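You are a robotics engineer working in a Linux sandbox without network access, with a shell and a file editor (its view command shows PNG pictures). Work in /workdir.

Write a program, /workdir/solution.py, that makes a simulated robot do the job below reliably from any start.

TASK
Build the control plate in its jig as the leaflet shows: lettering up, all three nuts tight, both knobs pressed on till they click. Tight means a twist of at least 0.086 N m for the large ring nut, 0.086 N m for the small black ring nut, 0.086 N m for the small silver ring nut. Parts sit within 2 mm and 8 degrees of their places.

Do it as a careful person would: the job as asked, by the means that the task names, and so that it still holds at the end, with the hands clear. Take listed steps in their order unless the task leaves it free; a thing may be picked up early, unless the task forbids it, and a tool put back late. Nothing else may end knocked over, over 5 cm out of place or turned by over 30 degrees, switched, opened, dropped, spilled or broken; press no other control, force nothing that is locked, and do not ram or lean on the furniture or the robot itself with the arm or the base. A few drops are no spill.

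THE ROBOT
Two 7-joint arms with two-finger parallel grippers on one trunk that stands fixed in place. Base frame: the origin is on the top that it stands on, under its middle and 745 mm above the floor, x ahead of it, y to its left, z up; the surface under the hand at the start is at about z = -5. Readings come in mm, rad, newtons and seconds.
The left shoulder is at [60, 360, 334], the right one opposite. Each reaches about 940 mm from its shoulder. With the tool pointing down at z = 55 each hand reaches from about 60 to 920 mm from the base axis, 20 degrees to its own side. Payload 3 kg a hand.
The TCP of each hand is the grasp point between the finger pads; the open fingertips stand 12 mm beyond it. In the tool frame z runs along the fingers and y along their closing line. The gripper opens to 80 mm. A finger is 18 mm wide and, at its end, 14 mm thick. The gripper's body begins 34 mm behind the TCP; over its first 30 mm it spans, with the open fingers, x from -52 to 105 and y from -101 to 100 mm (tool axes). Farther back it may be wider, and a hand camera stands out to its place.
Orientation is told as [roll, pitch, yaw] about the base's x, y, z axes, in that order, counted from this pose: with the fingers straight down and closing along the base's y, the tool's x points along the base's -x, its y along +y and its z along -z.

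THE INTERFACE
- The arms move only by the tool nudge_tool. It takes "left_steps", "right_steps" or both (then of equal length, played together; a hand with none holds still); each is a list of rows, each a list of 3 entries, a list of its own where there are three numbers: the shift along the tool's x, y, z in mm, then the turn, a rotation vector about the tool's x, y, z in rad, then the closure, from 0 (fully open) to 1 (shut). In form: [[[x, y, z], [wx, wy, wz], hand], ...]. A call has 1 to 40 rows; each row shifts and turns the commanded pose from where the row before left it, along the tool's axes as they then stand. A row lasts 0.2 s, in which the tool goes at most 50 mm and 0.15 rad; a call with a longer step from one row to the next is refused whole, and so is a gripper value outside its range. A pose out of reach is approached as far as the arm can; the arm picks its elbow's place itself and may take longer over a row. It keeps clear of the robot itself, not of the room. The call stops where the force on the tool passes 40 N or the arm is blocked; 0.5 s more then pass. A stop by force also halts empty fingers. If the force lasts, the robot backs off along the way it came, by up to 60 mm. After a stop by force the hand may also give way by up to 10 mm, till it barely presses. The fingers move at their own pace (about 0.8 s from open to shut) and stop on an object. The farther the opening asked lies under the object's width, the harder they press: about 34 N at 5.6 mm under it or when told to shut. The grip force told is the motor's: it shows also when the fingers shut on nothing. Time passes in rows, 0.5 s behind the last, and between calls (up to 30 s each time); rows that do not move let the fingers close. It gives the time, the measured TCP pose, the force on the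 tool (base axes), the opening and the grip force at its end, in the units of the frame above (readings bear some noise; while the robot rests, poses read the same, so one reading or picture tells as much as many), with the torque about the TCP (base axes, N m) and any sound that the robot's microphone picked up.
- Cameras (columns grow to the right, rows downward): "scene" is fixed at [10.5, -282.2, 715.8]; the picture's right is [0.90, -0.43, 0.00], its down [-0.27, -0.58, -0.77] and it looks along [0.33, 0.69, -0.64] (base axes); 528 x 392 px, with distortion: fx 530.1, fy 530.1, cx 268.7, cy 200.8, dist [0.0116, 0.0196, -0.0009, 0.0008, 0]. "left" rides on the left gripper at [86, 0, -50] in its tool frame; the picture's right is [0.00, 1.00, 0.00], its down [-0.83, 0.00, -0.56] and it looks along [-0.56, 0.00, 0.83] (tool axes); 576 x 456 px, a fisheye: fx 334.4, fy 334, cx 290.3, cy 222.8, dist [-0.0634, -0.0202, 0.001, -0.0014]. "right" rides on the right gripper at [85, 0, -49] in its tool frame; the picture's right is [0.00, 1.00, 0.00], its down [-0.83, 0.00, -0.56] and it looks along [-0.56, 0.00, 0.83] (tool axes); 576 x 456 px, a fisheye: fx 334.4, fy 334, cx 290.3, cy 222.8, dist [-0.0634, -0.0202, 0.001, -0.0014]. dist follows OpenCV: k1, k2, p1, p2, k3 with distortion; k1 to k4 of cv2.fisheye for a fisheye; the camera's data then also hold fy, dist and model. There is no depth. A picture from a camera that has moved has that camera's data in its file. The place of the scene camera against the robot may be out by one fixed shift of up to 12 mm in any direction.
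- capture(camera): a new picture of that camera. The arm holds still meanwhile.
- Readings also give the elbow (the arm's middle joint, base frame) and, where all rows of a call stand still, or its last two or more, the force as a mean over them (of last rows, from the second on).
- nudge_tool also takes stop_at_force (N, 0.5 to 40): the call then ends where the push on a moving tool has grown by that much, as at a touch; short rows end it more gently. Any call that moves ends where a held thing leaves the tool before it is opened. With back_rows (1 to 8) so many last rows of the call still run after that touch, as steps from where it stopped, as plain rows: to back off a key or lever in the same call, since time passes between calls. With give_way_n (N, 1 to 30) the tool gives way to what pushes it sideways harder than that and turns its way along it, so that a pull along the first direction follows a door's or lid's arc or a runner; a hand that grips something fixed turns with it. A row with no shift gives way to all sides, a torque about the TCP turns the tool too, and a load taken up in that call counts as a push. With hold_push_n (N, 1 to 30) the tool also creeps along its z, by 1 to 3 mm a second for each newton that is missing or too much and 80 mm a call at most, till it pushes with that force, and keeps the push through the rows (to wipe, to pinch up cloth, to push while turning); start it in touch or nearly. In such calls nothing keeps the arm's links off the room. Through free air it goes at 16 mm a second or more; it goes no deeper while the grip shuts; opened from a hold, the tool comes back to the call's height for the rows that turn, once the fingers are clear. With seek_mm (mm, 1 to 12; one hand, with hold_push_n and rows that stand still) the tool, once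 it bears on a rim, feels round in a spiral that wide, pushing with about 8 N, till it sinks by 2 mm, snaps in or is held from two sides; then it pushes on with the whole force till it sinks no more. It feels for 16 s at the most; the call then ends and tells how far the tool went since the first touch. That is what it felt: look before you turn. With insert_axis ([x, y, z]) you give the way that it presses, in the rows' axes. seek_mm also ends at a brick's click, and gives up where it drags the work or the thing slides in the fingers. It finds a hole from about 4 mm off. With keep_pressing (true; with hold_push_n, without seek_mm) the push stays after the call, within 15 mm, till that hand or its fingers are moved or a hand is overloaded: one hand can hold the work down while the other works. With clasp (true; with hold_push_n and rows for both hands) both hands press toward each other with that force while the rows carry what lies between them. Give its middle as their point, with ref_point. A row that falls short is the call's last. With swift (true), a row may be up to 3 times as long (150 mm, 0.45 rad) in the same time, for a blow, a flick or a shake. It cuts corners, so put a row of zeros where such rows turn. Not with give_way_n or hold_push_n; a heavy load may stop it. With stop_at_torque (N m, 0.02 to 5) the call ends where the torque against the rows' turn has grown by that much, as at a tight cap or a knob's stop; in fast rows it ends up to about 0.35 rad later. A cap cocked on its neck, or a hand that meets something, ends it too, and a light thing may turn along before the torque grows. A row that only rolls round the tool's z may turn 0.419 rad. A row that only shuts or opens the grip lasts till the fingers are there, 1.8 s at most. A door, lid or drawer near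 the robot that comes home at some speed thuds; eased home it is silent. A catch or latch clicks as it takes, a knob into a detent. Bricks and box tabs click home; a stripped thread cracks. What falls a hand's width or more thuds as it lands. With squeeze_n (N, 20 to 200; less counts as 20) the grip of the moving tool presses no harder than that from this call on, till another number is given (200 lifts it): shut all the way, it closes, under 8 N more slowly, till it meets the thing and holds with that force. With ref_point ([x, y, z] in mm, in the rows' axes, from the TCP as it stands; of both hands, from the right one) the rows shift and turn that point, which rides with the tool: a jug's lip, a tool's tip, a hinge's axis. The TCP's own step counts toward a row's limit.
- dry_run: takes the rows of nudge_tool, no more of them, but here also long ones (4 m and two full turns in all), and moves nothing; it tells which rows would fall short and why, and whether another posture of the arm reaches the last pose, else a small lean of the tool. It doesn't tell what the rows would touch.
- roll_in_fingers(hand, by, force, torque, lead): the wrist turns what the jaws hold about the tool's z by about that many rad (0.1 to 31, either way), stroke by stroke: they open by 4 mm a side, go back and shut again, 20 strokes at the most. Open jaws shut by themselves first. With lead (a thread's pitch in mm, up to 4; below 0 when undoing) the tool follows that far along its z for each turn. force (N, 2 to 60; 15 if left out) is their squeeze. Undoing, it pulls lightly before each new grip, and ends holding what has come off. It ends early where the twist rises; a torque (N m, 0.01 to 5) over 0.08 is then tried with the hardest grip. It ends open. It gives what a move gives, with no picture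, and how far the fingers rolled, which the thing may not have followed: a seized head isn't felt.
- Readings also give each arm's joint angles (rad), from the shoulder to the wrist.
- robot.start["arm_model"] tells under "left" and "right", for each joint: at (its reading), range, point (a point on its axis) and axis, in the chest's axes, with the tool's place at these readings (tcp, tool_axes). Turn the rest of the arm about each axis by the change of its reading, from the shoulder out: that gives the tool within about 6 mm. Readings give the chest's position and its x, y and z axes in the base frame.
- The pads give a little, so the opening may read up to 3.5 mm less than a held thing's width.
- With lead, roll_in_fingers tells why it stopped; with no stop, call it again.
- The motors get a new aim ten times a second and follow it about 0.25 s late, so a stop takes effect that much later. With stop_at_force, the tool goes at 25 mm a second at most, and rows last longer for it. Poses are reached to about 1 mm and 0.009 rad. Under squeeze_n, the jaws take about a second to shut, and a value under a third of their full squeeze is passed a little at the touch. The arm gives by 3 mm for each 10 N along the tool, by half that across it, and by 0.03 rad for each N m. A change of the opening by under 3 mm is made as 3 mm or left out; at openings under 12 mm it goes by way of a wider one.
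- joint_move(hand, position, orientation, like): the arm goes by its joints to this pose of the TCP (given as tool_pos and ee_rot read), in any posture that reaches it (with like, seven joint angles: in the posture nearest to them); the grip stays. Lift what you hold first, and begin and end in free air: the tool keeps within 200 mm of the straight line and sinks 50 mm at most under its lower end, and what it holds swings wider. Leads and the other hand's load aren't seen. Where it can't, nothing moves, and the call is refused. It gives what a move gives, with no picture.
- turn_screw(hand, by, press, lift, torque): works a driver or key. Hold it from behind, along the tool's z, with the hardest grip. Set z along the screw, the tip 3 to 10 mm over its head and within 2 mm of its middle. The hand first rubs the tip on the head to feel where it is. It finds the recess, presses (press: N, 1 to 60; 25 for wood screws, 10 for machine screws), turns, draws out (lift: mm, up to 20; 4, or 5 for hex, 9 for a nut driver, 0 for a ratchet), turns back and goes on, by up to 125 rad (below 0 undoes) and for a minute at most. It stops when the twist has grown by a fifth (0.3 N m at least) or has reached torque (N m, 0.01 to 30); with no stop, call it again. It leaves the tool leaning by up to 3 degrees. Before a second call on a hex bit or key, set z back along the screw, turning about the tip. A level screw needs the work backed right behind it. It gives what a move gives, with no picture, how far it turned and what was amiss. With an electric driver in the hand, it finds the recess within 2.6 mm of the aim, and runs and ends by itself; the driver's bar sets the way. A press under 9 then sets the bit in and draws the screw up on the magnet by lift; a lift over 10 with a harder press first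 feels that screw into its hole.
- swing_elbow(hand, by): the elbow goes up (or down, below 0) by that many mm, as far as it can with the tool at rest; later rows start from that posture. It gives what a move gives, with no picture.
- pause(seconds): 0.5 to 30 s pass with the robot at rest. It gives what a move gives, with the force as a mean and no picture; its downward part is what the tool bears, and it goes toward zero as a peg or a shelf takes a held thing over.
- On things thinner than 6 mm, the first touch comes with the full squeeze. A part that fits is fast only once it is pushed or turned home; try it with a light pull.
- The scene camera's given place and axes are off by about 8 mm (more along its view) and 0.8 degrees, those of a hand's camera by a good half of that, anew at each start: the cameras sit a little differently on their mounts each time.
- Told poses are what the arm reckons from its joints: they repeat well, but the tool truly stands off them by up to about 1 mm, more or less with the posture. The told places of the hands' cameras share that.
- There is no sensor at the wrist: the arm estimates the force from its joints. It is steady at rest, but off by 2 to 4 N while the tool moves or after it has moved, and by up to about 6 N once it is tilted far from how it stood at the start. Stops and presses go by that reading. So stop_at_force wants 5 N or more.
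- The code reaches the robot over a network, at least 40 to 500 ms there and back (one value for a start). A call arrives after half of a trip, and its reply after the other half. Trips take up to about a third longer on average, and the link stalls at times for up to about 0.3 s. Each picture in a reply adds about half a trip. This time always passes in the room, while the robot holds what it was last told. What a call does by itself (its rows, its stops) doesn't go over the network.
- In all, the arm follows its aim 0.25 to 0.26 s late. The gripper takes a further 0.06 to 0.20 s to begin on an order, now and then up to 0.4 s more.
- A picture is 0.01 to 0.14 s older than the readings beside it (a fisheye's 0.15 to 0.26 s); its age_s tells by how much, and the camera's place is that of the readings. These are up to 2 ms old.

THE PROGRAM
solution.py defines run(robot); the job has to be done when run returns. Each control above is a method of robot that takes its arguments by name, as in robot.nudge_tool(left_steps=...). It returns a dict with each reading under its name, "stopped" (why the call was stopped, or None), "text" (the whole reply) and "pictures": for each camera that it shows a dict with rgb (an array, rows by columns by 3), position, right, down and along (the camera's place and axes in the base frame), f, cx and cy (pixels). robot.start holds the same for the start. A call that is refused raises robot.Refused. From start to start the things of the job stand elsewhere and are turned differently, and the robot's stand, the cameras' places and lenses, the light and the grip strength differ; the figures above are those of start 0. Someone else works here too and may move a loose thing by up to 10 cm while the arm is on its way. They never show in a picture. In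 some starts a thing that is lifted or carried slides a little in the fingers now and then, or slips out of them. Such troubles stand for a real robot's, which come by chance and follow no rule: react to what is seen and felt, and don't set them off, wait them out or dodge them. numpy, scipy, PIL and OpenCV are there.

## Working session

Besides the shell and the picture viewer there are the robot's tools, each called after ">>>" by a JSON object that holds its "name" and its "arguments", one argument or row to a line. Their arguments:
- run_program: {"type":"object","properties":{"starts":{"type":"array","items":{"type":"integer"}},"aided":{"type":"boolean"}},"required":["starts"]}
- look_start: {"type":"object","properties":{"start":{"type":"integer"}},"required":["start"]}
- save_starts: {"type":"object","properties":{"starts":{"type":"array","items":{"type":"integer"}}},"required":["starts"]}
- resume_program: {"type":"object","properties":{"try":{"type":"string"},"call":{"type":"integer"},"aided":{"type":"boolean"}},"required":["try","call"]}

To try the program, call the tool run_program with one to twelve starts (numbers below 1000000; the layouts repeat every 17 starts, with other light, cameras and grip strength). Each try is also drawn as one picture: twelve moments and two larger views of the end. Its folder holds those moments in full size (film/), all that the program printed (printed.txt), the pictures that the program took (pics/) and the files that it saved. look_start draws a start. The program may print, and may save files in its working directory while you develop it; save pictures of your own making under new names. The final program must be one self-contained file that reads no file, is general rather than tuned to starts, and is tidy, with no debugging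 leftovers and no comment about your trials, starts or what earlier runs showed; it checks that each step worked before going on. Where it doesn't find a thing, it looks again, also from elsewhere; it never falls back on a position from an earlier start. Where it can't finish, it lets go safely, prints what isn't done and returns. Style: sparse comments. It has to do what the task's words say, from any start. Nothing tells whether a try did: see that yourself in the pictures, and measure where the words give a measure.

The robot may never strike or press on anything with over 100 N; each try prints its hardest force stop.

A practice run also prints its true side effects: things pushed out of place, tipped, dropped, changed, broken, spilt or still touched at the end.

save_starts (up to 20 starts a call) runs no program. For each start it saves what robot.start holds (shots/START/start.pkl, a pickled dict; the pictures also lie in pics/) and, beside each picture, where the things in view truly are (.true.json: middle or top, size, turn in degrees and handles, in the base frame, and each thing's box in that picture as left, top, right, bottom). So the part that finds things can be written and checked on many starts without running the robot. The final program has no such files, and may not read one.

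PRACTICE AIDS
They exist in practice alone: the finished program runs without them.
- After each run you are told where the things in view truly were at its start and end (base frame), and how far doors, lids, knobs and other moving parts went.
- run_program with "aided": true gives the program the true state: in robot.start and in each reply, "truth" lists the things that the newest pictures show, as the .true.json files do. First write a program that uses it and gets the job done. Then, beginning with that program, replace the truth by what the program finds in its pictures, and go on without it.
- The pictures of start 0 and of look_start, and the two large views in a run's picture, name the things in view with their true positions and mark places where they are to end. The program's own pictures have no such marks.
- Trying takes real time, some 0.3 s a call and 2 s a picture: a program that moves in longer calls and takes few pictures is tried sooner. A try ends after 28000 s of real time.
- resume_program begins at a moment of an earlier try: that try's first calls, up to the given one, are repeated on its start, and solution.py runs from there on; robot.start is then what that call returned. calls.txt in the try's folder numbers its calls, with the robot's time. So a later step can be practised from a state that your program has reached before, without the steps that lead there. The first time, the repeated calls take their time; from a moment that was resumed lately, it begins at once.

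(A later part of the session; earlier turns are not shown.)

>>> {"name": "run_program", "arguments": {
  "starts": [7004,7005,7006,7007,7008,7009,7010,7011,7012,7013,7014,7015]
}}

```text
start 7004: the program ran to its end; ended at 1921 s after 1317 calls; force stops 0; side effects: none; picture: runs/050_start7004/film.png
truly, at the start (base frame, mm): toggle switch middle [275.0, 622.0, 32.0], turned -94.0 degrees; blue volume pot middle [218.0, 367.0, 28.0], turned -11.0 degrees; green tone pot middle [311.0, 605.0, 28.0], turned 22.0 degrees; brass control plate middle [372.0, 570.0, 13.0], turned -94.0 degrees; large ring nut middle [254.0, 238.0, 15.0], turned -94.0 degrees; small black ring nut middle [251.0, 186.0, 15.0], turned -94.0 degrees; black dome knob middle [337.0, 202.0, 21.0], turned -94.0 degrees; small silver ring nut middle [247.0, 134.0, 15.0], turned -94.0 degrees; cream dome knob middle [333.0, 146.0, 21.0], turned -94.0 degrees; control plate leaflet middle [582.0, 290.0, 124.0], turned -85.0 degrees; alloy jig middle [308.0, 375.0, 15.0], turned -94.0 degrees; control plate work board middle [308.0, 375.0, 5.0], turned -94.0 degrees; black bobbin middle [319.0, 13.0, 11.0], turned -94.0 degrees; double-coil pickup leaflet middle [522.0, -231.0, 124.0], turned -94.0 degrees; bar magnet middle [330.0, -88.0, 14.0], turned -94.0 degrees; cream bobbin middle [249.0, 18.0, 11.0], turned -94.0 degrees
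truly, at the end (base frame, mm): toggle switch middle [312.0, 426.0, 42.0], turned -97.0 degrees; green tone pot middle [302.0, 323.0, 38.0], turned -96.0 degrees; brass control plate middle [309.0, 374.0, 41.0], turned -93.0 degrees; large ring nut middle [312.0, 426.0, 45.0], turned -104.0 degrees; small black ring nut middle [308.0, 374.0, 45.0], turned -102.0 degrees; black dome knob middle [308.0, 374.0, 58.0], turned -94.0 degrees; small silver ring nut middle [305.0, 323.0, 45.0], turned -104.0 degrees; cream dome knob middle [305.0, 323.0, 58.0], turned -93.0 degrees; control plate leaflet middle [582.0, 290.0, 124.0], turned -85.0 degrees; alloy jig middle [308.0, 374.0, 15.0], turned -94.0 degrees; control plate work board middle [308.0, 375.0, 5.0], turned -94.0 degrees; double-coil pickup leaflet middle [522.0, -231.0, 124.0], turned -94.0 degrees

start 7005: the program ran to its end; ended at 1854 s after 1049 calls; force stops 0; side effects: none; picture: runs/050_start7005/film.png
truly, at the start (base frame, mm): toggle switch middle [207.0, 582.0, 37.0], turned -87.0 degrees; blue volume pot middle [136.0, 514.0, 19.0], turned -28.0 degrees; green tone pot middle [352.0, 293.0, 33.0], turned 13.0 degrees; brass control plate middle [309.0, 542.0, 19.0], turned -87.0 degrees; large ring nut middle [233.0, 198.0, 21.0], turned -87.0 degrees; small black ring nut middle [236.0, 146.0, 21.0], turned -87.0 degrees; black dome knob middle [320.0, 173.0, 27.0], turned -87.0 degrees; small silver ring nut middle [239.0, 95.0, 21.0], turned -87.0 degrees; cream dome knob middle [323.0, 117.0, 27.0], turned -87.0 degrees; control plate leaflet middle [558.0, 340.0, 129.0], turned -85.0 degrees; alloy jig middle [270.0, 341.0, 20.0], turned -87.0 degrees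; control plate work board middle [270.0, 341.0, 11.0], turned -87.0 degrees; double-coil pickup leaflet middle [556.0, -234.0, 129.0], turned -87.0 degrees; black bobbin middle [325.0, -17.0, 16.0], turned -87.0 degrees; bar magnet middle [348.0, -116.0, 19.0], turned -87.0 degrees; cream bobbin middle [255.0, -21.0, 16.0], turned -87.0 degrees
truly, at the end (base frame, mm): toggle switch middle [268.0, 393.0, 47.0], turned -91.0 degrees; brass control plate middle [271.0, 341.0, 47.0], turned -87.0 degrees; large ring nut middle [268.0, 393.0, 51.0], turned -70.0 degrees; small black ring nut middle [270.0, 341.0, 51.0], turned -84.0 degrees; black dome knob middle [270.0, 341.0, 64.0], turned -89.0 degrees; small silver ring nut middle [273.0, 289.0, 51.0], turned -97.0 degrees; cream dome knob middle [273.0, 289.0, 64.0], turned -88.0 degrees; control plate leaflet middle [558.0, 340.0, 129.0], turned -85.0 degrees; alloy jig middle [270.0, 341.0, 20.0], turned -87.0 degrees; control plate work board middle [270.0, 341.0, 11.0], turned -87.0 degrees; double-coil pickup leaflet middle [556.0, -234.0, 129.0], turned -87.0 degrees

start 7006: the program ran to its end; ended at 1648 s after 1013 calls; force stops 0; side effects: none; picture: runs/050_start7006/film.png
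truly, at the start (base frame, mm): toggle switch middle [248.0, 653.0, 38.0], turned -91.0 degrees; blue volume pot middle [365.0, 447.0, 34.0], turned -89.0 degrees; green tone pot middle [414.0, 509.0, 20.0], turned -72.0 degrees; brass control plate middle [348.0, 606.0, 20.0], turned -91.0 degrees; large ring nut middle [249.0, 268.0, 22.0], turned -91.0 degrees; small black ring nut middle [249.0, 216.0, 22.0], turned -91.0 degrees; black dome knob middle [334.0, 237.0, 28.0], turned -91.0 degrees; small silver ring nut middle [248.0, 164.0, 22.0], turned -91.0 degrees; cream dome knob middle [334.0, 181.0, 28.0], turned -91.0 degrees; alloy jig middle [296.0, 408.0, 21.0], turned -91.0 degrees; control plate leaflet middle [568.0, 428.0, 130.0], turned -94.0 degrees; control plate work board middle [296.0, 408.0, 12.0], turned -91.0 degrees; double-coil pickup leaflet middle [544.0, -185.0, 130.0], turned -91.0 degrees; black bobbin middle [327.0, 47.0, 17.0], turned -91.0 degrees; bar magnet middle [343.0, -53.0, 20.0], turned -91.0 degrees; cream bobbin middle [257.0, 48.0, 17.0], turned -91.0 degrees
truly, at the end (base frame, mm): toggle switch middle [296.0, 460.0, 48.0], turned -93.0 degrees; brass control plate middle [296.0, 408.0, 48.0], turned -90.0 degrees; large ring nut middle [296.0, 460.0, 52.0], turned -103.0 degrees; small black ring nut middle [296.0, 408.0, 52.0], turned -107.0 degrees; black dome knob middle [296.0, 408.0, 65.0], turned -91.0 degrees; small silver ring nut middle [295.0, 356.0, 52.0], turned -101.0 degrees; cream dome knob middle [295.0, 356.0, 65.0], turned -89.0 degrees; control plate leaflet middle [568.0, 428.0, 130.0], turned -94.0 degrees; alloy jig middle [296.0, 408.0, 21.0], turned -91.0 degrees; control plate work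 board middle [296.0, 408.0, 12.0], turned -91.0 degrees; double-coil pickup leaflet middle [544.0, -185.0, 130.0], turned -91.0 degrees; black bobbin middle [327.0, 47.0, 17.0], turned -91.0 degrees

start 7007: the program ran to its end; ended at 2145 s after 1102 calls; force stops 0; side effects: none; picture: runs/050_start7007/film.png
truly, at the start (base frame, mm): toggle switch middle [260.0, 529.0, 36.0], turned -93.0 degrees; blue volume pot middle [414.0, 345.0, 18.0], turned 162.0 degrees; green tone pot middle [209.0, 301.0, 32.0], turned 146.0 degrees; brass control plate middle [357.0, 477.0, 17.0], turned -93.0 degrees; large ring nut middle [244.0, 144.0, 19.0], turned -93.0 degrees; small black ring nut middle [241.0, 92.0, 19.0], turned -93.0 degrees; black dome knob middle [327.0, 110.0, 25.0], turned -93.0 degrees; small silver ring nut middle [238.0, 40.0, 19.0], turned -93.0 degrees; cream dome knob middle [324.0, 54.0, 25.0], turned -93.0 degrees; control plate leaflet middle [563.0, 335.0, 128.0], turned -91.0 degrees; alloy jig middle [297.0, 281.0, 19.0], turned -93.0 degrees; control plate work board middle [297.0, 281.0, 9.0], turned -93.0 degrees; double-coil pickup leaflet middle [518.0, -322.0, 128.0], turned -93.0 degrees
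truly, at the end (base frame, mm): toggle switch middle [300.0, 333.0, 46.0], turned -96.0 degrees; blue volume pot middle [294.0, 281.0, 42.0], turned -96.0 degrees; green tone pot middle [291.0, 229.0, 42.0], turned -94.0 degrees; brass control plate middle [298.0, 281.0, 45.0], turned -93.0 degrees; large ring nut middle [300.0, 333.0, 49.0], turned -107.0 degrees; small black ring nut middle [297.0, 281.0, 49.0], turned -113.0 degrees; black dome knob middle [297.0, 281.0, 62.0], turned -94.0 degrees; small silver ring nut middle [295.0, 229.0, 49.0], turned -111.0 degrees; cream dome knob middle [295.0, 229.0, 62.0], turned -93.0 degrees; control plate leaflet middle [563.0, 335.0, 128.0], turned -91.0 degrees; alloy jig middle [297.0, 281.0, 19.0], turned -93.0 degrees; double-coil pickup leaflet middle [518.0, -322.0, 128.0], turned -93.0 degrees; control plate work board middle [297.0, 281.0, 9.0], turned -93.0 degrees
Trying again: a part slipped in the fingers.

start 7008: the program ran to its end; ended at 1827 s after 1061 calls; force stops 0; side effects: none; picture: runs/050_start7008/film.png
truly, at the start (base frame, mm): toggle switch middle [251.0, 680.0, 37.0], turned -91.0 degrees; blue volume pot middle [169.0, 679.0, 19.0], turned 94.0 degrees; green tone pot middle [151.0, 629.0, 19.0], turned -76.0 degrees; brass control plate middle [350.0, 632.0, 18.0], turned -91.0 degrees; large ring nut middle [249.0, 295.0, 20.0], turned -91.0 degrees; small black ring nut middle [248.0, 243.0, 20.0], turned -91.0 degrees; black dome knob middle [333.0, 263.0, 26.0], turned -91.0 degrees; small silver ring nut middle [247.0, 191.0, 20.0], turned -91.0 degrees; cream dome knob middle [332.0, 207.0, 26.0], turned -91.0 degrees; double-coil pickup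 leaflet middle [539.0, -161.0, 129.0], turned -91.0 degrees; alloy jig middle [296.0, 434.0, 20.0], turned -91.0 degrees; bar magnet middle [339.0, -27.0, 19.0], turned -91.0 degrees; control plate leaflet middle [523.0, 388.0, 129.0], turned -94.0 degrees; black bobbin middle [324.0, 73.0, 16.0], turned -91.0 degrees; control plate work board middle [296.0, 434.0, 10.0], turned -91.0 degrees; steel keeper bar middle [282.0, -26.0, 19.0], turned -91.0 degrees
truly, at the end (base frame, mm): toggle switch middle [298.0, 485.0, 47.0], turned -94.0 degrees; blue volume pot middle [294.0, 433.0, 43.0], turned -92.0 degrees; green tone pot middle [293.0, 381.0, 43.0], turned -92.0 degrees; brass control plate middle [297.0, 433.0, 46.0], turned -91.0 degrees; large ring nut middle [298.0, 485.0, 50.0], turned -113.0 degrees; small black ring nut middle [297.0, 433.0, 50.0], turned -98.0 degrees; black dome knob middle [297.0, 433.0, 63.0], turned -91.0 degrees; small silver ring nut middle [296.0, 381.0, 50.0], turned -99.0 degrees; cream dome knob middle [296.0, 381.0, 63.0], turned -95.0 degrees; control plate leaflet middle [523.0, 388.0, 129.0], turned -94.0 degrees; alloy jig middle [297.0, 433.0, 20.0], turned -91.0 degrees; control plate work board middle [297.0, 433.0, 10.0], turned -91.0 degrees; double-coil pickup leaflet middle [539.0, -161.0, 129.0], turned -91.0 degrees; black bobbin middle [324.0, 73.0, 16.0], turned -91.0 degrees; cream bobbin middle [254.0, 75.0, 16.0], turned -91.0 degrees
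Trying again: a part slipped in the fingers.

start 7009: the program ran to its end; ended at 2785 s after 1289 calls; force stops 0; side effects: none; picture: runs/050_start7009/film.png
truly, at the start (base frame, mm): toggle switch middle [163.0, 619.0, 37.0], turned -83.0 degrees; blue volume pot middle [324.0, 271.0, 33.0], turned 63.0 degrees; green tone pot middle [365.0, 561.0, 5.0], turned 166.0 degrees; brass control plate middle [268.0, 585.0, 18.0], turned -83.0 degrees; large ring nut middle [214.0, 237.0, 20.0], turned -83.0 degrees; small black ring nut middle [220.0, 185.0, 20.0], turned -83.0 degrees; black dome knob middle [302.0, 217.0, 26.0], turned -83.0 degrees; small silver ring nut middle [226.0, 134.0, 20.0], turned -83.0 degrees; cream dome knob middle [309.0, 162.0, 26.0], turned -83.0 degrees; double-coil pickup leaflet middle [564.0, -174.0, 129.0], turned -83.0 degrees; control plate leaflet middle [515.0, 411.0, 129.0], turned -89.0 degrees; bar magnet middle [348.0, -69.0, 19.0], turned -83.0 degrees; black bobbin middle [320.0, 28.0, 16.0], turned -83.0 degrees; alloy jig middle [242.0, 381.0, 20.0], turned -83.0 degrees; control plate work board middle [242.0, 381.0, 10.0], turned -83.0 degrees; steel keeper bar middle [292.0, -76.0, 19.0], turned -83.0 degrees
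truly, at the end (base frame, mm): toggle switch middle [236.0, 432.0, 47.0], turned -86.0 degrees; blue volume pot middle [239.0, 380.0, 43.0], turned -86.0 degrees; green tone pot middle [245.0, 329.0, 43.0], turned -85.0 degrees; brass control plate middle [242.0, 381.0, 46.0], turned -84.0 degrees; large ring nut middle [236.0, 432.0, 50.0], turned -23.0 degrees; small black ring nut middle [242.0, 381.0, 50.0], turned -163.0 degrees; black dome knob middle [242.0, 381.0, 63.0], turned -85.0 degrees; small silver ring nut middle [249.0, 329.0, 50.0], turned -95.0 degrees; cream dome knob middle [249.0, 329.0, 63.0], turned -82.0 degrees; control plate leaflet middle [515.0, 411.0, 129.0], turned -89.0 degrees; alloy jig middle [242.0, 381.0, 20.0], turned -83.0 degrees; control plate work board middle [242.0, 381.0, 10.0], turned -83.0 degrees; double-coil pickup leaflet middle [564.0, -174.0, 129.0], turned -83.0 degrees; mounting ring middle [287.0, -351.0, 20.0], turned -83.0 degrees; black bobbin middle [320.0, 28.0, 16.0], turned -83.0 degrees

start 7010: the program ran to its end; ended at 1852 s after 1131 calls; force stops 0; side effects: none; picture: runs/050_start7010/film.png
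truly, at the start (base frame, mm): toggle switch middle [242.0, 692.0, 31.0], turned -88.0 degrees; blue volume pot middle [453.0, 450.0, -1.0], turned 31.0 degrees; green tone pot middle [419.0, 697.0, 13.0], turned 76.0 degrees; brass control plate middle [344.0, 650.0, 13.0], turned -88.0 degrees; large ring nut middle [263.0, 307.0, 14.0], turned -88.0 degrees; small black ring nut middle [265.0, 255.0, 14.0], turned -88.0 degrees; black dome knob middle [349.0, 281.0, 20.0], turned -88.0 degrees; small silver ring nut middle [267.0, 203.0, 14.0], turned -88.0 degrees; cream dome knob middle [351.0, 225.0, 20.0], turned -88.0 degrees; control plate leaflet middle [582.0, 408.0, 123.0], turned -93.0 degrees; alloy jig middle [302.0, 449.0, 14.0], turned -88.0 degrees; control plate work board middle [302.0, 449.0, 4.0], turned -88.0 degrees; double-coil pickup leaflet middle [579.0, -130.0, 123.0], turned -88.0 degrees; bar magnet middle [373.0, -9.0, 13.0], turned -88.0 degrees; black bobbin middle [352.0, 91.0, 10.0], turned -88.0 degrees; steel keeper bar middle [316.0, -11.0, 13.0], turned -88.0 degrees
truly, at the end (base frame, mm): brass control plate middle [303.0, 449.0, 40.0], turned -87.0 degrees; large ring nut middle [301.0, 501.0, 45.0], turned -103.0 degrees; small black ring nut middle [303.0, 449.0, 45.0], turned -97.0 degrees; black dome knob middle [303.0, 449.0, 58.0], turned -88.0 degrees; small silver ring nut middle [305.0, 397.0, 45.0], turned -101.0 degrees; cream dome knob middle [305.0, 397.0, 58.0], turned -88.0 degrees; control plate leaflet middle [582.0, 408.0, 123.0], turned -93.0 degrees; alloy jig middle [303.0, 449.0, 14.0], turned -88.0 degrees; control plate work board middle [302.0, 449.0, 4.0], turned -88.0 degrees; black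 bobbin middle [352.0, 91.0, 10.0], turned -88.0 degrees; cream bobbin middle [282.0, 88.0, 10.0], turned -88.0 degrees; double-coil pickup leaflet middle [579.0, -130.0, 123.0], turned -88.0 degrees

start 7011: the program ran to its end; ended at 2318 s after 1221 calls; force stops 0; side effects: none; picture: runs/050_start7011/film.png
truly, at the start (base frame, mm): toggle switch middle [194.0, 629.0, 36.0], turned -87.0 degrees; green tone pot middle [143.0, 238.0, 18.0], turned 73.0 degrees; brass control plate middle [295.0, 587.0, 18.0], turned -87.0 degrees; large ring nut middle [216.0, 245.0, 20.0], turned -87.0 degrees; small black ring nut middle [218.0, 193.0, 20.0], turned -87.0 degrees; black dome knob middle [302.0, 218.0, 26.0], turned -87.0 degrees; small silver ring nut middle [220.0, 141.0, 20.0], turned -87.0 degrees; cream dome knob middle [304.0, 162.0, 26.0], turned -87.0 degrees; control plate leaflet middle [498.0, 322.0, 129.0], turned -80.0 degrees; double-coil pickup leaflet middle [534.0, -192.0, 129.0], turned -87.0 degrees; black bobbin middle [305.0, 28.0, 16.0], turned -87.0 degrees; alloy jig middle [254.0, 386.0, 20.0], turned -87.0 degrees; bar magnet middle [327.0, -71.0, 19.0], turned -87.0 degrees; control plate work board middle [254.0, 386.0, 10.0], turned -87.0 degrees; cream bobbin middle [235.0, 25.0, 16.0], turned -87.0 degrees; steel keeper bar middle [270.0, -73.0, 19.0], turned -87.0 degrees
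truly, at the end (base frame, mm): toggle switch middle [253.0, 438.0, 46.0], turned -91.0 degrees; brass control plate middle [255.0, 386.0, 46.0], turned -87.0 degrees; large ring nut middle [253.0, 438.0, 50.0], turned -21.0 degrees; small black ring nut middle [255.0, 386.0, 50.0], turned -66.0 degrees; black dome knob middle [255.0, 386.0, 63.0], turned -88.0 degrees; small silver ring nut middle [257.0, 334.0, 50.0], turned -100.0 degrees; cream dome knob middle [257.0, 334.0, 63.0], turned -89.0 degrees; control plate leaflet middle [498.0, 322.0, 129.0], turned -80.0 degrees; alloy jig middle [255.0, 386.0, 20.0], turned -88.0 degrees; control plate work board middle [254.0, 386.0, 10.0], turned -87.0 degrees; double-coil pickup leaflet middle [534.0, -192.0, 129.0], turned -87.0 degrees
Trying again: a straight move is out of reach.
Trying again: a part slipped in the fingers.

start 7012: the program ran to its end; ended at 1951 s after 1125 calls; force stops 0; side effects: none; picture: runs/050_start7012/film.png
truly, at the start (base frame, mm): toggle switch middle [210.0, 607.0, 32.0], turned -87.0 degrees; green tone pot middle [344.0, 382.0, 28.0], turned -2.0 degrees; brass control plate middle [312.0, 567.0, 13.0], turned -87.0 degrees; large ring nut middle [236.0, 223.0, 15.0], turned -87.0 degrees; small black ring nut middle [239.0, 171.0, 15.0], turned -87.0 degrees; black dome knob middle [322.0, 198.0, 21.0], turned -87.0 degrees; small silver ring nut middle [242.0, 119.0, 15.0], turned -87.0 degrees; cream dome knob middle [325.0, 142.0, 21.0], turned -87.0 degrees; control plate leaflet middle [538.0, 374.0, 124.0], turned -97.0 degrees; double-coil pickup leaflet middle [559.0, -210.0, 124.0], turned -87.0 degrees; alloy jig middle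 [273.0, 365.0, 15.0], turned -87.0 degrees; black bobbin middle [328.0, 8.0, 11.0], turned -87.0 degrees; control plate work board middle [273.0, 365.0, 5.0], turned -87.0 degrees; bar magnet middle [350.0, -91.0, 14.0], turned -87.0 degrees; cream bobbin middle [258.0, 4.0, 11.0], turned -87.0 degrees; steel keeper bar middle [294.0, -94.0, 14.0], turned -87.0 degrees
truly, at the end (base frame, mm): toggle switch middle [270.0, 416.0, 42.0], turned -90.0 degrees; brass control plate middle [273.0, 365.0, 41.0], turned -87.0 degrees; large ring nut middle [270.0, 416.0, 45.0], turned -64.0 degrees; small black ring nut middle [273.0, 364.0, 45.0], turned -85.0 degrees; black dome knob middle [273.0, 364.0, 58.0], turned -87.0 degrees; small silver ring nut middle [276.0, 313.0, 45.0], turned -101.0 degrees; cream dome knob middle [276.0, 313.0, 58.0], turned -88.0 degrees; control plate leaflet middle [538.0, 374.0, 124.0], turned -97.0 degrees; alloy jig middle [273.0, 365.0, 15.0], turned -87.0 degrees; control plate work board middle [273.0, 365.0, 5.0], turned -87.0 degrees; double-coil pickup leaflet middle [559.0, -210.0, 124.0], turned -87.0 degrees
Trying again: the blue pot is not where it was.
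Trying again: a part slipped in the fingers.

start 7013: the program ran to its end; ended at 1844 s after 1099 calls; force stops 0; side effects: none; picture: runs/050_start7013/film.png
truly, at the start (base frame, mm): toggle switch middle [245.0, 511.0, 31.0], turned -91.0 degrees; blue volume pot middle [195.0, 398.0, 27.0], turned -172.0 degrees; green tone pot middle [373.0, 146.0, 27.0], turned 175.0 degrees; brass control plate middle [344.0, 462.0, 13.0], turned -91.0 degrees; large ring nut middle [242.0, 125.0, 15.0], turned -91.0 degrees; small black ring nut middle [241.0, 73.0, 15.0], turned -91.0 degrees; black dome knob middle [327.0, 94.0, 21.0], turned -91.0 degrees; small silver ring nut middle [240.0, 22.0, 15.0], turned -91.0 degrees; cream dome knob middle [326.0, 38.0, 21.0], turned -91.0 degrees; control plate leaflet middle [547.0, 164.0, 123.0], turned -105.0 degrees; alloy jig middle [290.0, 265.0, 14.0], turned -91.0 degrees; control plate work board middle [290.0, 265.0, 5.0], turned -91.0 degrees; black bobbin middle [318.0, -96.0, 10.0], turned -91.0 degrees; double-coil pickup leaflet middle [532.0, -331.0, 123.0], turned -91.0 degrees; bar magnet middle [333.0, -196.0, 13.0], turned -91.0 degrees; cream bobbin middle [248.0, -95.0, 10.0], turned -91.0 degrees
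truly, at the end (base frame, mm): toggle switch middle [292.0, 317.0, 41.0], turned -94.0 degrees; blue volume pot middle [288.0, 265.0, 37.0], turned -94.0 degrees; green tone pot middle [287.0, 213.0, 37.0], turned -94.0 degrees; brass control plate middle [291.0, 265.0, 41.0], turned -91.0 degrees; large ring nut middle [292.0, 317.0, 45.0], turned -127.0 degrees; small black ring nut middle [291.0, 265.0, 45.0], turned -103.0 degrees; black dome knob middle [291.0, 265.0, 58.0], turned -90.0 degrees; small silver ring nut middle [290.0, 213.0, 45.0], turned -102.0 degrees; cream dome knob middle [290.0, 213.0, 58.0], turned -91.0 degrees; control plate leaflet middle [547.0, 164.0, 123.0], turned -105.0 degrees; alloy jig middle [291.0, 265.0, 14.0], turned -91.0 degrees; double-coil pickup leaflet middle [532.0, -331.0, 123.0], turned -91.0 degrees; control plate work board middle [290.0, 265.0, 5.0], turned -91.0 degrees; pickup base plate middle [278.0, -325.0, 29.0], turned -91.0 degrees
Trying again: a part slipped in the fingers.

start 7014: the program ran to its end; ended at 2354 s after 1344 calls; force stops 1, the hardest at 40 N; side effects: none; picture: runs/050_start7014/film.png
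truly, at the start (base frame, mm): toggle switch middle [260.0, 677.0, 31.0], turned -90.0 degrees; blue volume pot middle [211.0, 432.0, 27.0], turned -56.0 degrees; green tone pot middle [305.0, 597.0, 27.0], turned -153.0 degrees; brass control plate middle [360.0, 630.0, 13.0], turned -90.0 degrees; large ring nut middle [263.0, 292.0, 15.0], turned -90.0 degrees; small black ring nut middle [263.0, 240.0, 15.0], turned -90.0 degrees; black dome knob middle [348.0, 261.0, 21.0], turned -90.0 degrees; small silver ring nut middle [263.0, 188.0, 15.0], turned -90.0 degrees; cream dome knob middle [348.0, 205.0, 21.0], turned -90.0 degrees; alloy jig middle [309.0, 432.0, 15.0], turned -90.0 degrees; control plate leaflet middle [550.0, 434.0, 124.0], turned -95.0 degrees; control plate work board middle [309.0, 432.0, 5.0], turned -90.0 degrees; double-coil pickup leaflet middle [559.0, -160.0, 124.0], turned -90.0 degrees; black bobbin middle [342.0, 71.0, 11.0], turned -90.0 degrees; bar magnet middle [358.0, -29.0, 14.0], turned -90.0 degrees; steel keeper bar middle [301.0, -28.0, 14.0], turned -90.0 degrees
truly, at the end (base frame, mm): toggle switch middle [309.0, 484.0, 41.0], turned -93.0 degrees; brass control plate middle [309.0, 431.0, 41.0], turned -90.0 degrees; large ring nut middle [309.0, 484.0, 45.0], turned -94.0 degrees; small black ring nut middle [309.0, 432.0, 45.0], turned -100.0 degrees; black dome knob middle [309.0, 432.0, 58.0], turned -93.0 degrees; small silver ring nut middle [308.0, 380.0, 45.0], turned -103.0 degrees; cream dome knob middle [308.0, 380.0, 58.0], turned -91.0 degrees; control plate leaflet middle [550.0, 434.0, 124.0], turned -95.0 degrees; alloy jig middle [309.0, 432.0, 15.0], turned -90.0 degrees; control plate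 work board middle [309.0, 432.0, 5.0], turned -90.0 degrees; double-coil pickup leaflet middle [559.0, -160.0, 124.0], turned -90.0 degrees; black bobbin middle [342.0, 71.0, 11.0], turned -90.0 degrees; cream bobbin middle [272.0, 72.0, 11.0], turned -90.0 degrees
Trying again: a straight move was stopped.
Trying again: the grip on the blue pot is not as planned.

start 7015: the program ran to its end; ended at 1873 s after 1031 calls; force stops 0; side effects: none; picture: runs/050_start7015/film.png
truly, at the start (base frame, mm): toggle switch middle [249.0, 462.0, 40.0], turned -91.0 degrees; blue volume pot middle [393.0, 278.0, 36.0], turned -58.0 degrees; green tone pot middle [416.0, 411.0, 22.0], turned 119.0 degrees; brass control plate middle [348.0, 414.0, 22.0], turned -91.0 degrees; large ring nut middle [249.0, 77.0, 23.0], turned -91.0 degrees; small black ring nut middle [248.0, 25.0, 23.0], turned -91.0 degrees; black dome knob middle [334.0, 46.0, 29.0], turned -91.0 degrees; small silver ring nut middle [248.0, -27.0, 23.0], turned -91.0 degrees; cream dome knob middle [333.0, -10.0, 29.0], turned -91.0 degrees; control plate leaflet middle [571.0, 151.0, 132.0], turned -83.0 degrees; alloy jig middle [296.0, 216.0, 23.0], turned -91.0 degrees; control plate work board middle [296.0, 216.0, 13.0], turned -91.0 degrees
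truly, at the end (base frame, mm): toggle switch middle [297.0, 268.0, 50.0], turned -94.0 degrees; green tone pot middle [292.0, 164.0, 46.0], turned -94.0 degrees; brass control plate middle [296.0, 216.0, 49.0], turned -91.0 degrees; large ring nut middle [297.0, 268.0, 54.0], turned -96.0 degrees; small black ring nut middle [296.0, 216.0, 54.0], turned -100.0 degrees; black dome knob middle [296.0, 216.0, 67.0], turned -90.0 degrees; small silver ring nut middle [295.0, 164.0, 54.0], turned -98.0 degrees; cream dome knob middle [295.0, 164.0, 67.0], turned -91.0 degrees; double-coil pickup leaflet middle [542.0, -377.0, 132.0], turned -91.0 degrees; alloy jig middle [296.0, 216.0, 23.0], turned -91.0 degrees; control plate leaflet middle [571.0, 151.0, 132.0], turned -83.0 degrees; control plate work board middle [296.0, 216.0, 13.0], turned -91.0 degrees; pickup base plate middle [288.0, -374.0, 38.0], turned -91.0 degrees; bar magnet middle [342.0, -245.0, 22.0], turned -91.0 degrees
```

```bash
cd /workdir; ls runs/050_start7004; sed -n '1,6p' runs/050_start7004/calls.txt | cut -c1-300; grep -a -i "roll_in" runs/050_start7004/calls.txt | tail -3 | cut -c1-400; grep -a -c -i "snap" runs/050_start*/calls.txt; cat runs/050_start*/printed.txt | sort | uniq -c
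```

```text
calls.txt
film
film.png
pics
printed.txt
solution.py
1 0.2 s capture
2 5.2 s nudge_tool
3 5.3 s dry_run
4 6.9 s nudge_tool
5 8.8 s joint_move
6 8.9 s capture
1196 1758.2 s roll_in_fingers
1205 1775.9 s roll_in_fingers
1210 1788.9 s roll_in_fingers
runs/050_start7004/calls.txt:0
runs/050_start7005/calls.txt:0
runs/050_start7006/calls.txt:0
runs/050_start7007/calls.txt:0
runs/050_start7008/calls.txt:0
runs/050_start7009/calls.txt:0
runs/050_start7010/calls.txt:0
runs/050_start7011/calls.txt:0
runs/050_start7012/calls.txt:0
runs/050_start7013/calls.txt:0
runs/050_start7014/calls.txt:0
runs/050_start7015/calls.txt:0
      5 Trying again: a part slipped in the fingers.
      1 Trying again: a straight move is out of reach.
      1 Trying again: a straight move was stopped.
      1 Trying again: the blue pot is not where it was.
      1 Trying again: the grip on the blue pot is not as planned.
```

View /workdir/runs/050_start7014/film.png

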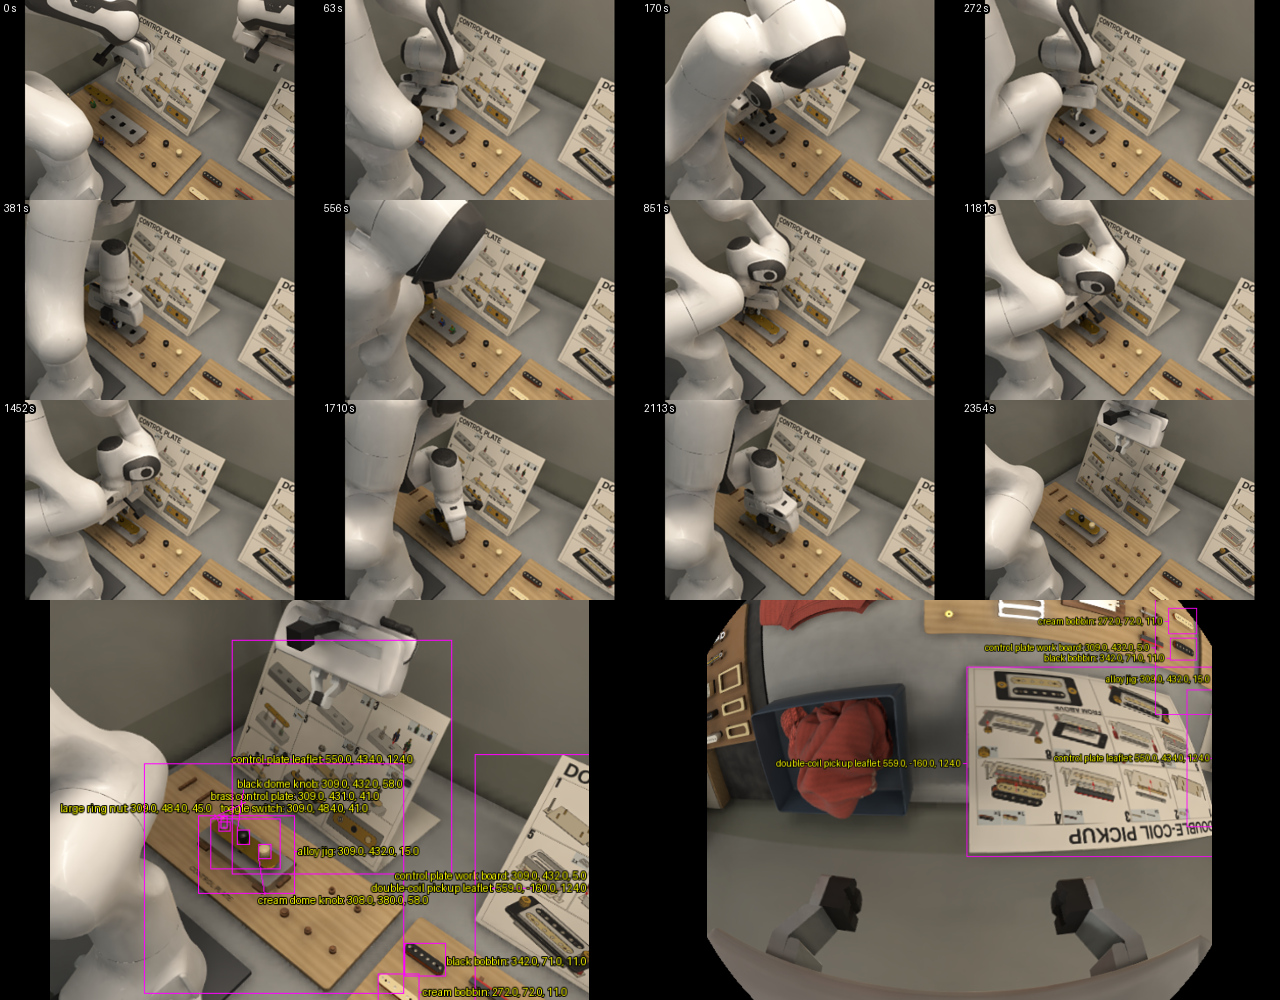

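```bash
cd /workdir && python3 - <<'E'
import glob,numpy as np,cv2
t=[]
for d in sorted(glob.glob('runs/050_start*')):
    f=sorted(glob.glob(d+'/pics/*left*.png'),key=lambda s:int(s.split('/')[-1].split('_')[0]))[-1]
    im=cv2.imread(f)[40:360,68:508].copy()
    cv2.putText(im,d[-4:],(5,20),0,0.7,(0,255,255),2); t.append(im)
cv2.imwrite('tmp/end050.png',np.vstack([np.hstack(t[i:i+4]) for i in (0,4,8)]))
E
```

```text
(no output)
```

View /workdir/tmp/end050.png

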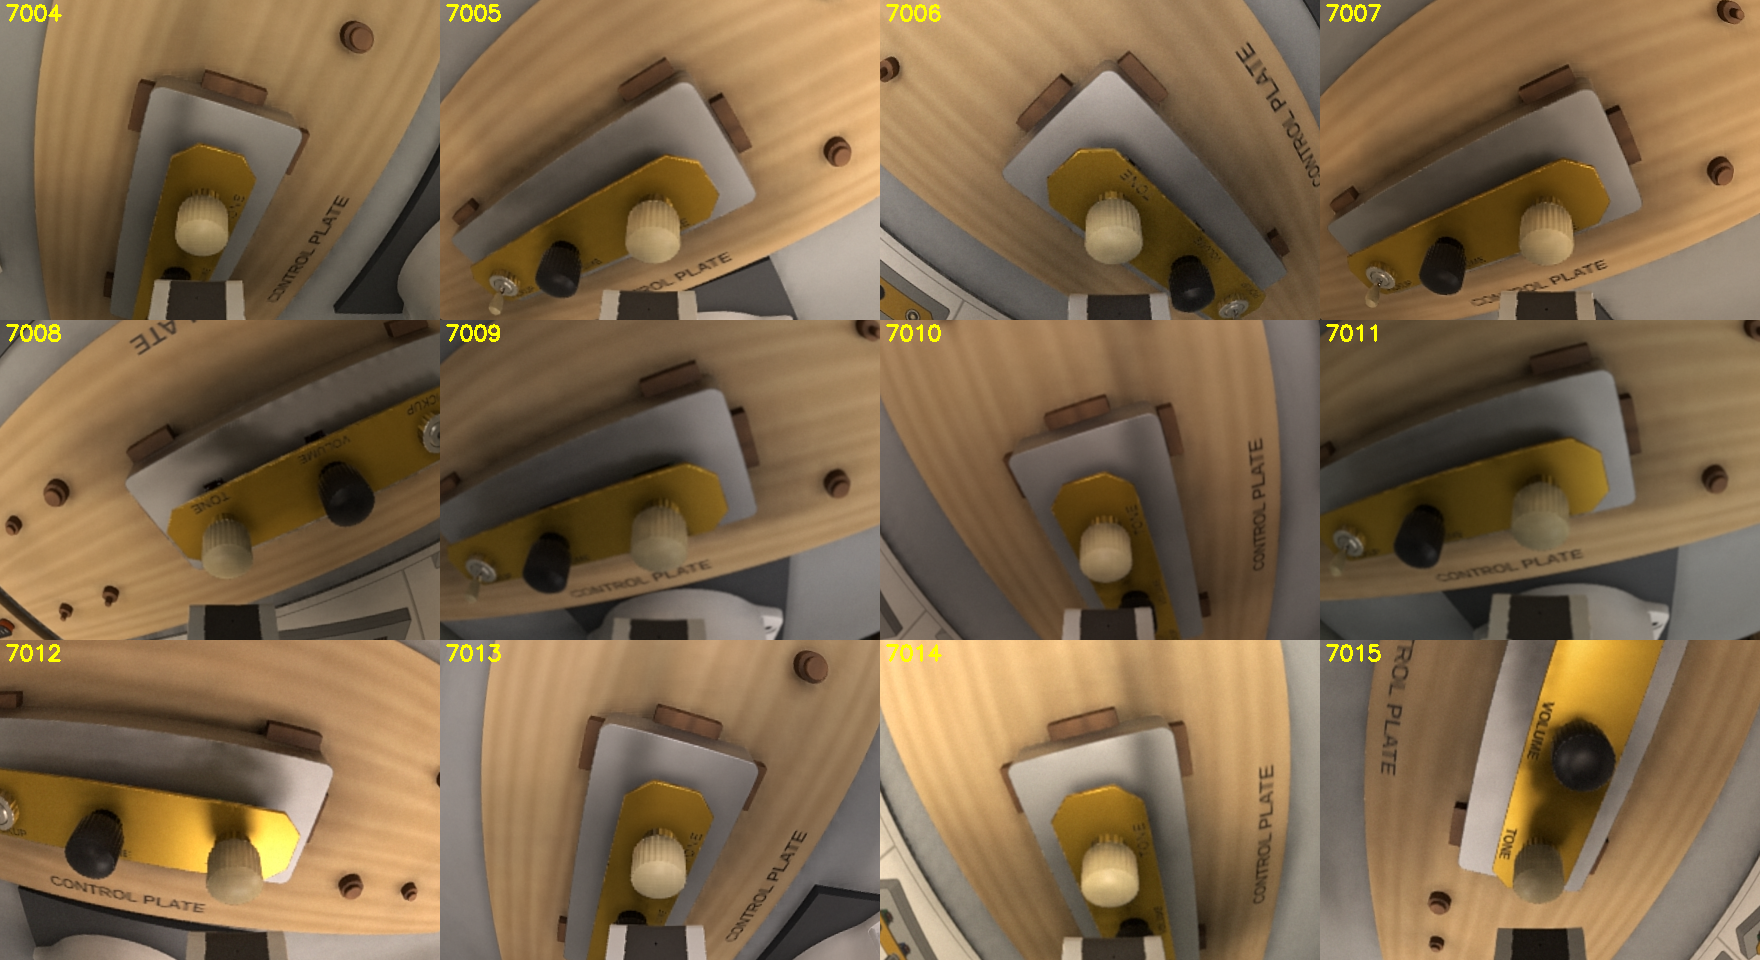

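>>> {"name": "run_program", "arguments": {
  "starts": [7016,7017,7018,7019,7020]
}}

```text
start 7016: the program ran to its end; ended at 1881 s after 1020 calls; force stops 0; side effects: none; picture: runs/051_start7016/film.png
truly, at the start (base frame, mm): toggle switch middle [253.0, 654.0, 36.0], turned -91.0 degrees; blue volume pot middle [397.0, 338.0, 32.0], turned 88.0 degrees; green tone pot middle [307.0, 287.0, 32.0], turned 3.0 degrees; brass control plate middle [352.0, 606.0, 18.0], turned -91.0 degrees; large ring nut middle [252.0, 268.0, 19.0], turned -91.0 degrees; small black ring nut middle [251.0, 216.0, 19.0], turned -91.0 degrees; black dome knob middle [337.0, 237.0, 25.0], turned -91.0 degrees; small silver ring nut middle [251.0, 164.0, 19.0], turned -91.0 degrees; cream dome knob middle [336.0, 181.0, 25.0], turned -91.0 degrees; alloy jig middle [299.0, 408.0, 19.0], turned -91.0 degrees; control plate work board middle [299.0, 408.0, 9.0], turned -91.0 degrees; double-coil pickup leaflet middle [544.0, -186.0, 128.0], turned -91.0 degrees; bar magnet middle [344.0, -53.0, 18.0], turned -91.0 degrees; control plate leaflet middle [548.0, 299.0, 128.0], turned -91.0 degrees; black bobbin middle [329.0, 47.0, 15.0], turned -91.0 degrees; steel keeper bar middle [287.0, -52.0, 18.0], turned -91.0 degrees
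truly, at the end (base frame, mm): toggle switch middle [301.0, 459.0, 46.0], turned -94.0 degrees; brass control plate middle [300.0, 407.0, 45.0], turned -91.0 degrees; large ring nut middle [301.0, 459.0, 50.0], turned -110.0 degrees; small black ring nut middle [300.0, 407.0, 50.0], turned -117.0 degrees; black dome knob middle [300.0, 407.0, 63.0], turned -91.0 degrees; small silver ring nut middle [299.0, 355.0, 50.0], turned -99.0 degrees; cream dome knob middle [299.0, 355.0, 63.0], turned -90.0 degrees; control plate leaflet middle [548.0, 299.0, 128.0], turned -91.0 degrees; alloy jig middle [300.0, 407.0, 19.0], turned -91.0 degrees; control plate work board middle [299.0, 408.0, 9.0], turned -91.0 degrees; double-coil pickup leaflet middle [544.0, -186.0, 128.0], turned -91.0 degrees; black bobbin middle [329.0, 47.0, 15.0], turned -91.0 degrees

start 7017: the program ran to its end; ended at 1763 s after 1119 calls; force stops 0; side effects: none; picture: runs/051_start7017/film.png
truly, at the start (base frame, mm): toggle switch middle [243.0, 502.0, 35.0], turned -87.0 degrees; blue volume pot middle [246.0, 207.0, 31.0], turned 78.0 degrees; green tone pot middle [171.0, 280.0, 17.0], turned -177.0 degrees; brass control plate middle [345.0, 461.0, 17.0], turned -87.0 degrees; large ring nut middle [266.0, 118.0, 19.0], turned -87.0 degrees; small black ring nut middle [269.0, 66.0, 19.0], turned -87.0 degrees; black dome knob middle [353.0, 92.0, 25.0], turned -87.0 degrees; small silver ring nut middle [271.0, 14.0, 19.0], turned -87.0 degrees; cream dome knob middle [355.0, 36.0, 25.0], turned -87.0 degrees; control plate leaflet middle [548.0, 262.0, 127.0], turned -90.0 degrees; alloy jig middle [304.0, 260.0, 18.0], turned -87.0 degrees;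 control plate work board middle [304.0, 260.0, 9.0], turned -87.0 degrees; black bobbin middle [357.0, -98.0, 15.0], turned -87.0 degrees; cream bobbin middle [287.0, -101.0, 15.0], turned -87.0 degrees; bar magnet middle [379.0, -197.0, 17.0], turned -87.0 degrees
truly, at the end (base frame, mm): toggle switch middle [303.0, 311.0, 45.0], turned -90.0 degrees; blue volume pot middle [302.0, 259.0, 41.0], turned -90.0 degrees; green tone pot middle [305.0, 207.0, 41.0], turned -88.0 degrees; brass control plate middle [305.0, 260.0, 45.0], turned -87.0 degrees; large ring nut middle [303.0, 311.0, 49.0], turned -119.0 degrees; small black ring nut middle [305.0, 259.0, 49.0], turned -98.0 degrees; black dome knob middle [305.0, 259.0, 62.0], turned -88.0 degrees; small silver ring nut middle [308.0, 207.0, 49.0], turned -91.0 degrees; cream dome knob middle [308.0, 207.0, 62.0], turned -86.0 degrees; control plate leaflet middle [548.0, 262.0, 127.0], turned -90.0 degrees; alloy jig middle [305.0, 259.0, 18.0], turned -87.0 degrees; control plate work board middle [305.0, 260.0, 9.0], turned -87.0 degrees; double-coil pickup leaflet middle [586.0, -317.0, 127.0], turned -87.0 degrees; pickup base plate middle [333.0, -330.0, 33.0], turned -87.0 degrees; humbucker work board middle [333.0, -330.0, 10.0], turned -87.0 degrees
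Trying again: the fingers met something beside the black nut.
Trying again: the fingers met something beside the black nut.

start 7018: the program ran to its end; ended at 1802 s after 1063 calls; force stops 0; side effects: none; picture: runs/051_start7018/film.png
truly, at the start (base frame, mm): toggle switch middle [223.0, 553.0, 32.0], turned -90.0 degrees; blue volume pot middle [402.0, 499.0, 14.0], turned 123.0 degrees; green tone pot middle [364.0, 145.0, 28.0], turned 97.0 degrees; brass control plate middle [323.0, 507.0, 14.0], turned -90.0 degrees; large ring nut middle [225.0, 168.0, 16.0], turned -90.0 degrees; small black ring nut middle [225.0, 116.0, 16.0], turned -90.0 degrees; black dome knob middle [310.0, 138.0, 22.0], turned -90.0 degrees; small silver ring nut middle [225.0, 64.0, 16.0], turned -90.0 degrees; cream dome knob middle [310.0, 82.0, 22.0], turned -90.0 degrees; control plate leaflet middle [570.0, 294.0, 124.0], turned -94.0 degrees; black bobbin middle [304.0, -52.0, 11.0], turned -90.0 degrees; bar magnet middle [320.0, -152.0, 14.0], turned -90.0 degrees; alloy jig middle [271.0, 308.0, 15.0], turned -90.0 degrees; cream bobbin middle [234.0, -52.0, 11.0], turned -90.0 degrees; control plate work board middle [271.0, 308.0, 6.0], turned -90.0 degrees; double-coil pickup leaflet middle [521.0, -284.0, 124.0], turned -90.0 degrees
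truly, at the end (base frame, mm): toggle switch middle [272.0, 360.0, 42.0], turned -94.0 degrees; green tone pot middle [267.0, 256.0, 38.0], turned -93.0 degrees; brass control plate middle [272.0, 308.0, 42.0], turned -91.0 degrees; large ring nut middle [272.0, 360.0, 46.0], turned -86.0 degrees; small black ring nut middle [271.0, 308.0, 46.0], turned -102.0 degrees; black dome knob middle [271.0, 308.0, 59.0], turned -91.0 degrees; small silver ring nut middle [271.0, 256.0, 46.0], turned -101.0 degrees; cream dome knob middle [271.0, 256.0, 59.0], turned -91.0 degrees; control plate leaflet middle [570.0, 294.0, 124.0], turned -94.0 degrees; alloy jig middle [271.0, 308.0, 15.0], turned -91.0 degrees; double-coil pickup leaflet middle [521.0, -284.0, 124.0], turned -90.0 degrees; control plate work board middle [271.0, 308.0, 6.0], turned -90.0 degrees

start 7019: the program ran to its end; ended at 2125 s after 1172 calls; force stops 0; side effects: none; picture: runs/051_start7019/film.png
truly, at the start (base frame, mm): toggle switch middle [267.0, 666.0, 36.0], turned -90.0 degrees; blue volume pot middle [245.0, 464.0, 32.0], turned 52.0 degrees; green tone pot middle [448.0, 477.0, 18.0], turned 10.0 degrees; brass control plate middle [367.0, 620.0, 18.0], turned -90.0 degrees; large ring nut middle [270.0, 281.0, 20.0], turned -90.0 degrees; small black ring nut middle [269.0, 229.0, 20.0], turned -90.0 degrees; black dome knob middle [354.0, 251.0, 26.0], turned -90.0 degrees; small silver ring nut middle [269.0, 177.0, 20.0], turned -90.0 degrees; cream dome knob middle [354.0, 195.0, 26.0], turned -90.0 degrees; double-coil pickup leaflet middle [565.0, -171.0, 129.0], turned -90.0 degrees; alloy jig middle [316.0, 421.0, 19.0], turned -90.0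 degrees; control plate leaflet middle [589.0, 476.0, 129.0], turned -91.0 degrees; control plate work board middle [316.0, 421.0, 10.0], turned -90.0 degrees; bar magnet middle [364.0, -39.0, 19.0], turned -90.0 degrees; black bobbin middle [348.0, 61.0, 16.0], turned -90.0 degrees; steel keeper bar middle [307.0, -39.0, 19.0], turned -90.0 degrees
truly, at the end (base frame, mm): toggle switch middle [401.0, 388.0, 36.0], turned -97.0 degrees; blue volume pot middle [395.0, 337.0, 32.0], turned -94.0 degrees; green tone pot middle [312.0, 369.0, 42.0], turned -90.0 degrees; brass control plate middle [398.0, 336.0, 36.0], turned -94.0 degrees; large ring nut middle [401.0, 388.0, 40.0], turned -115.0 degrees; small black ring nut middle [398.0, 337.0, 45.0], turned -87.0 degrees; black dome knob middle [354.0, 251.0, 26.0], turned -90.0 degrees; small silver ring nut middle [269.0, 177.0, 20.0], turned -90.0 degrees; cream dome knob middle [354.0, 195.0, 26.0], turned -90.0 degrees; alloy jig middle [315.0, 421.0, 19.0], turned -90.0 degrees; control plate leaflet middle [589.0, 476.0, 129.0], turned -91.0 degrees; control plate work board middle [315.0, 421.0, 10.0], turned -90.0 degrees; double-coil pickup leaflet middle [565.0, -171.0, 129.0], turned -90.0 degrees; black bobbin middle [348.0, 61.0, 16.0], turned -90.0 degrees; cream bobbin middle [278.0, 61.0, 16.0], turned -90.0 degrees
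Trying again: a part slipped in the fingers.
Trying again: a part slipped in the fingers.
Trying again: the fingers met something beside the black nut.
Trying again: the fingers met something beside the black nut.
Trying again: the fingers met something beside the black nut.
Trying again: the fingers met something beside the black nut.
Trying again: the hand cannot get at the black nut.
Trying again: the hand cannot get at the black nut.
Trying again: a part slipped in the fingers.
Trying again: the hand cannot get at the black nut.
Trying again: the hand cannot get at the black nut.
Stopped: the hand cannot get at the black nut. Not fitted: black nut, silver nut, black knob, cream knob.

start 7020: the program ran to its end; ended at 1907 s after 1075 calls; force stops 0; side effects: none; picture: runs/051_start7020/film.png
truly, at the start (base frame, mm): toggle switch middle [313.0, 456.0, 31.0], turned -96.0 degrees; blue volume pot middle [275.0, 339.0, 27.0], turned -167.0 degrees; green tone pot middle [197.0, 288.0, 13.0], turned -63.0 degrees; brass control plate middle [408.0, 400.0, 13.0], turned -96.0 degrees; large ring nut middle [276.0, 73.0, 15.0], turned -96.0 degrees; small black ring nut middle [271.0, 21.0, 15.0], turned -96.0 degrees; black dome knob middle [358.0, 34.0, 21.0], turned -96.0 degrees; small silver ring nut middle [265.0, -30.0, 15.0], turned -96.0 degrees; cream dome knob middle [351.0, -22.0, 21.0], turned -96.0 degrees; control plate leaflet middle [596.0, 247.0, 124.0], turned -99.0 degrees; alloy jig middle [336.0, 207.0, 15.0], turned -96.0 degrees; control plate work board middle [336.0, 207.0, 5.0], turned -96.0 degrees; black bobbin middle [332.0, -154.0, 11.0], turned -96.0 degrees
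truly, at the end (base frame, mm): toggle switch middle [342.0, 259.0, 41.0], turned -99.0 degrees; brass control plate middle [337.0, 207.0, 41.0], turned -96.0 degrees; large ring nut middle [342.0, 259.0, 45.0], turned -113.0 degrees; small black ring nut middle [336.0, 208.0, 45.0], turned -102.0 degrees; black dome knob middle [336.0, 208.0, 58.0], turned -97.0 degrees; small silver ring nut middle [331.0, 156.0, 45.0], turned -104.0 degrees; cream dome knob middle [331.0, 156.0, 58.0], turned -96.0 degrees; control plate leaflet middle [596.0, 247.0, 124.0], turned -99.0 degrees; double-coil pickup leaflet middle [524.0, -407.0, 124.0], turned -96.0 degrees; alloy jig middle [336.0, 208.0, 15.0], turned -96.0 degrees; control plate work board middle [336.0, 207.0, 5.0], turned -96.0 degrees; bar magnet middle [338.0, -256.0, 14.0], turned -96.0 degrees; pickup base plate middle [272.0, -379.0, 30.0], turned -96.0 degrees
```

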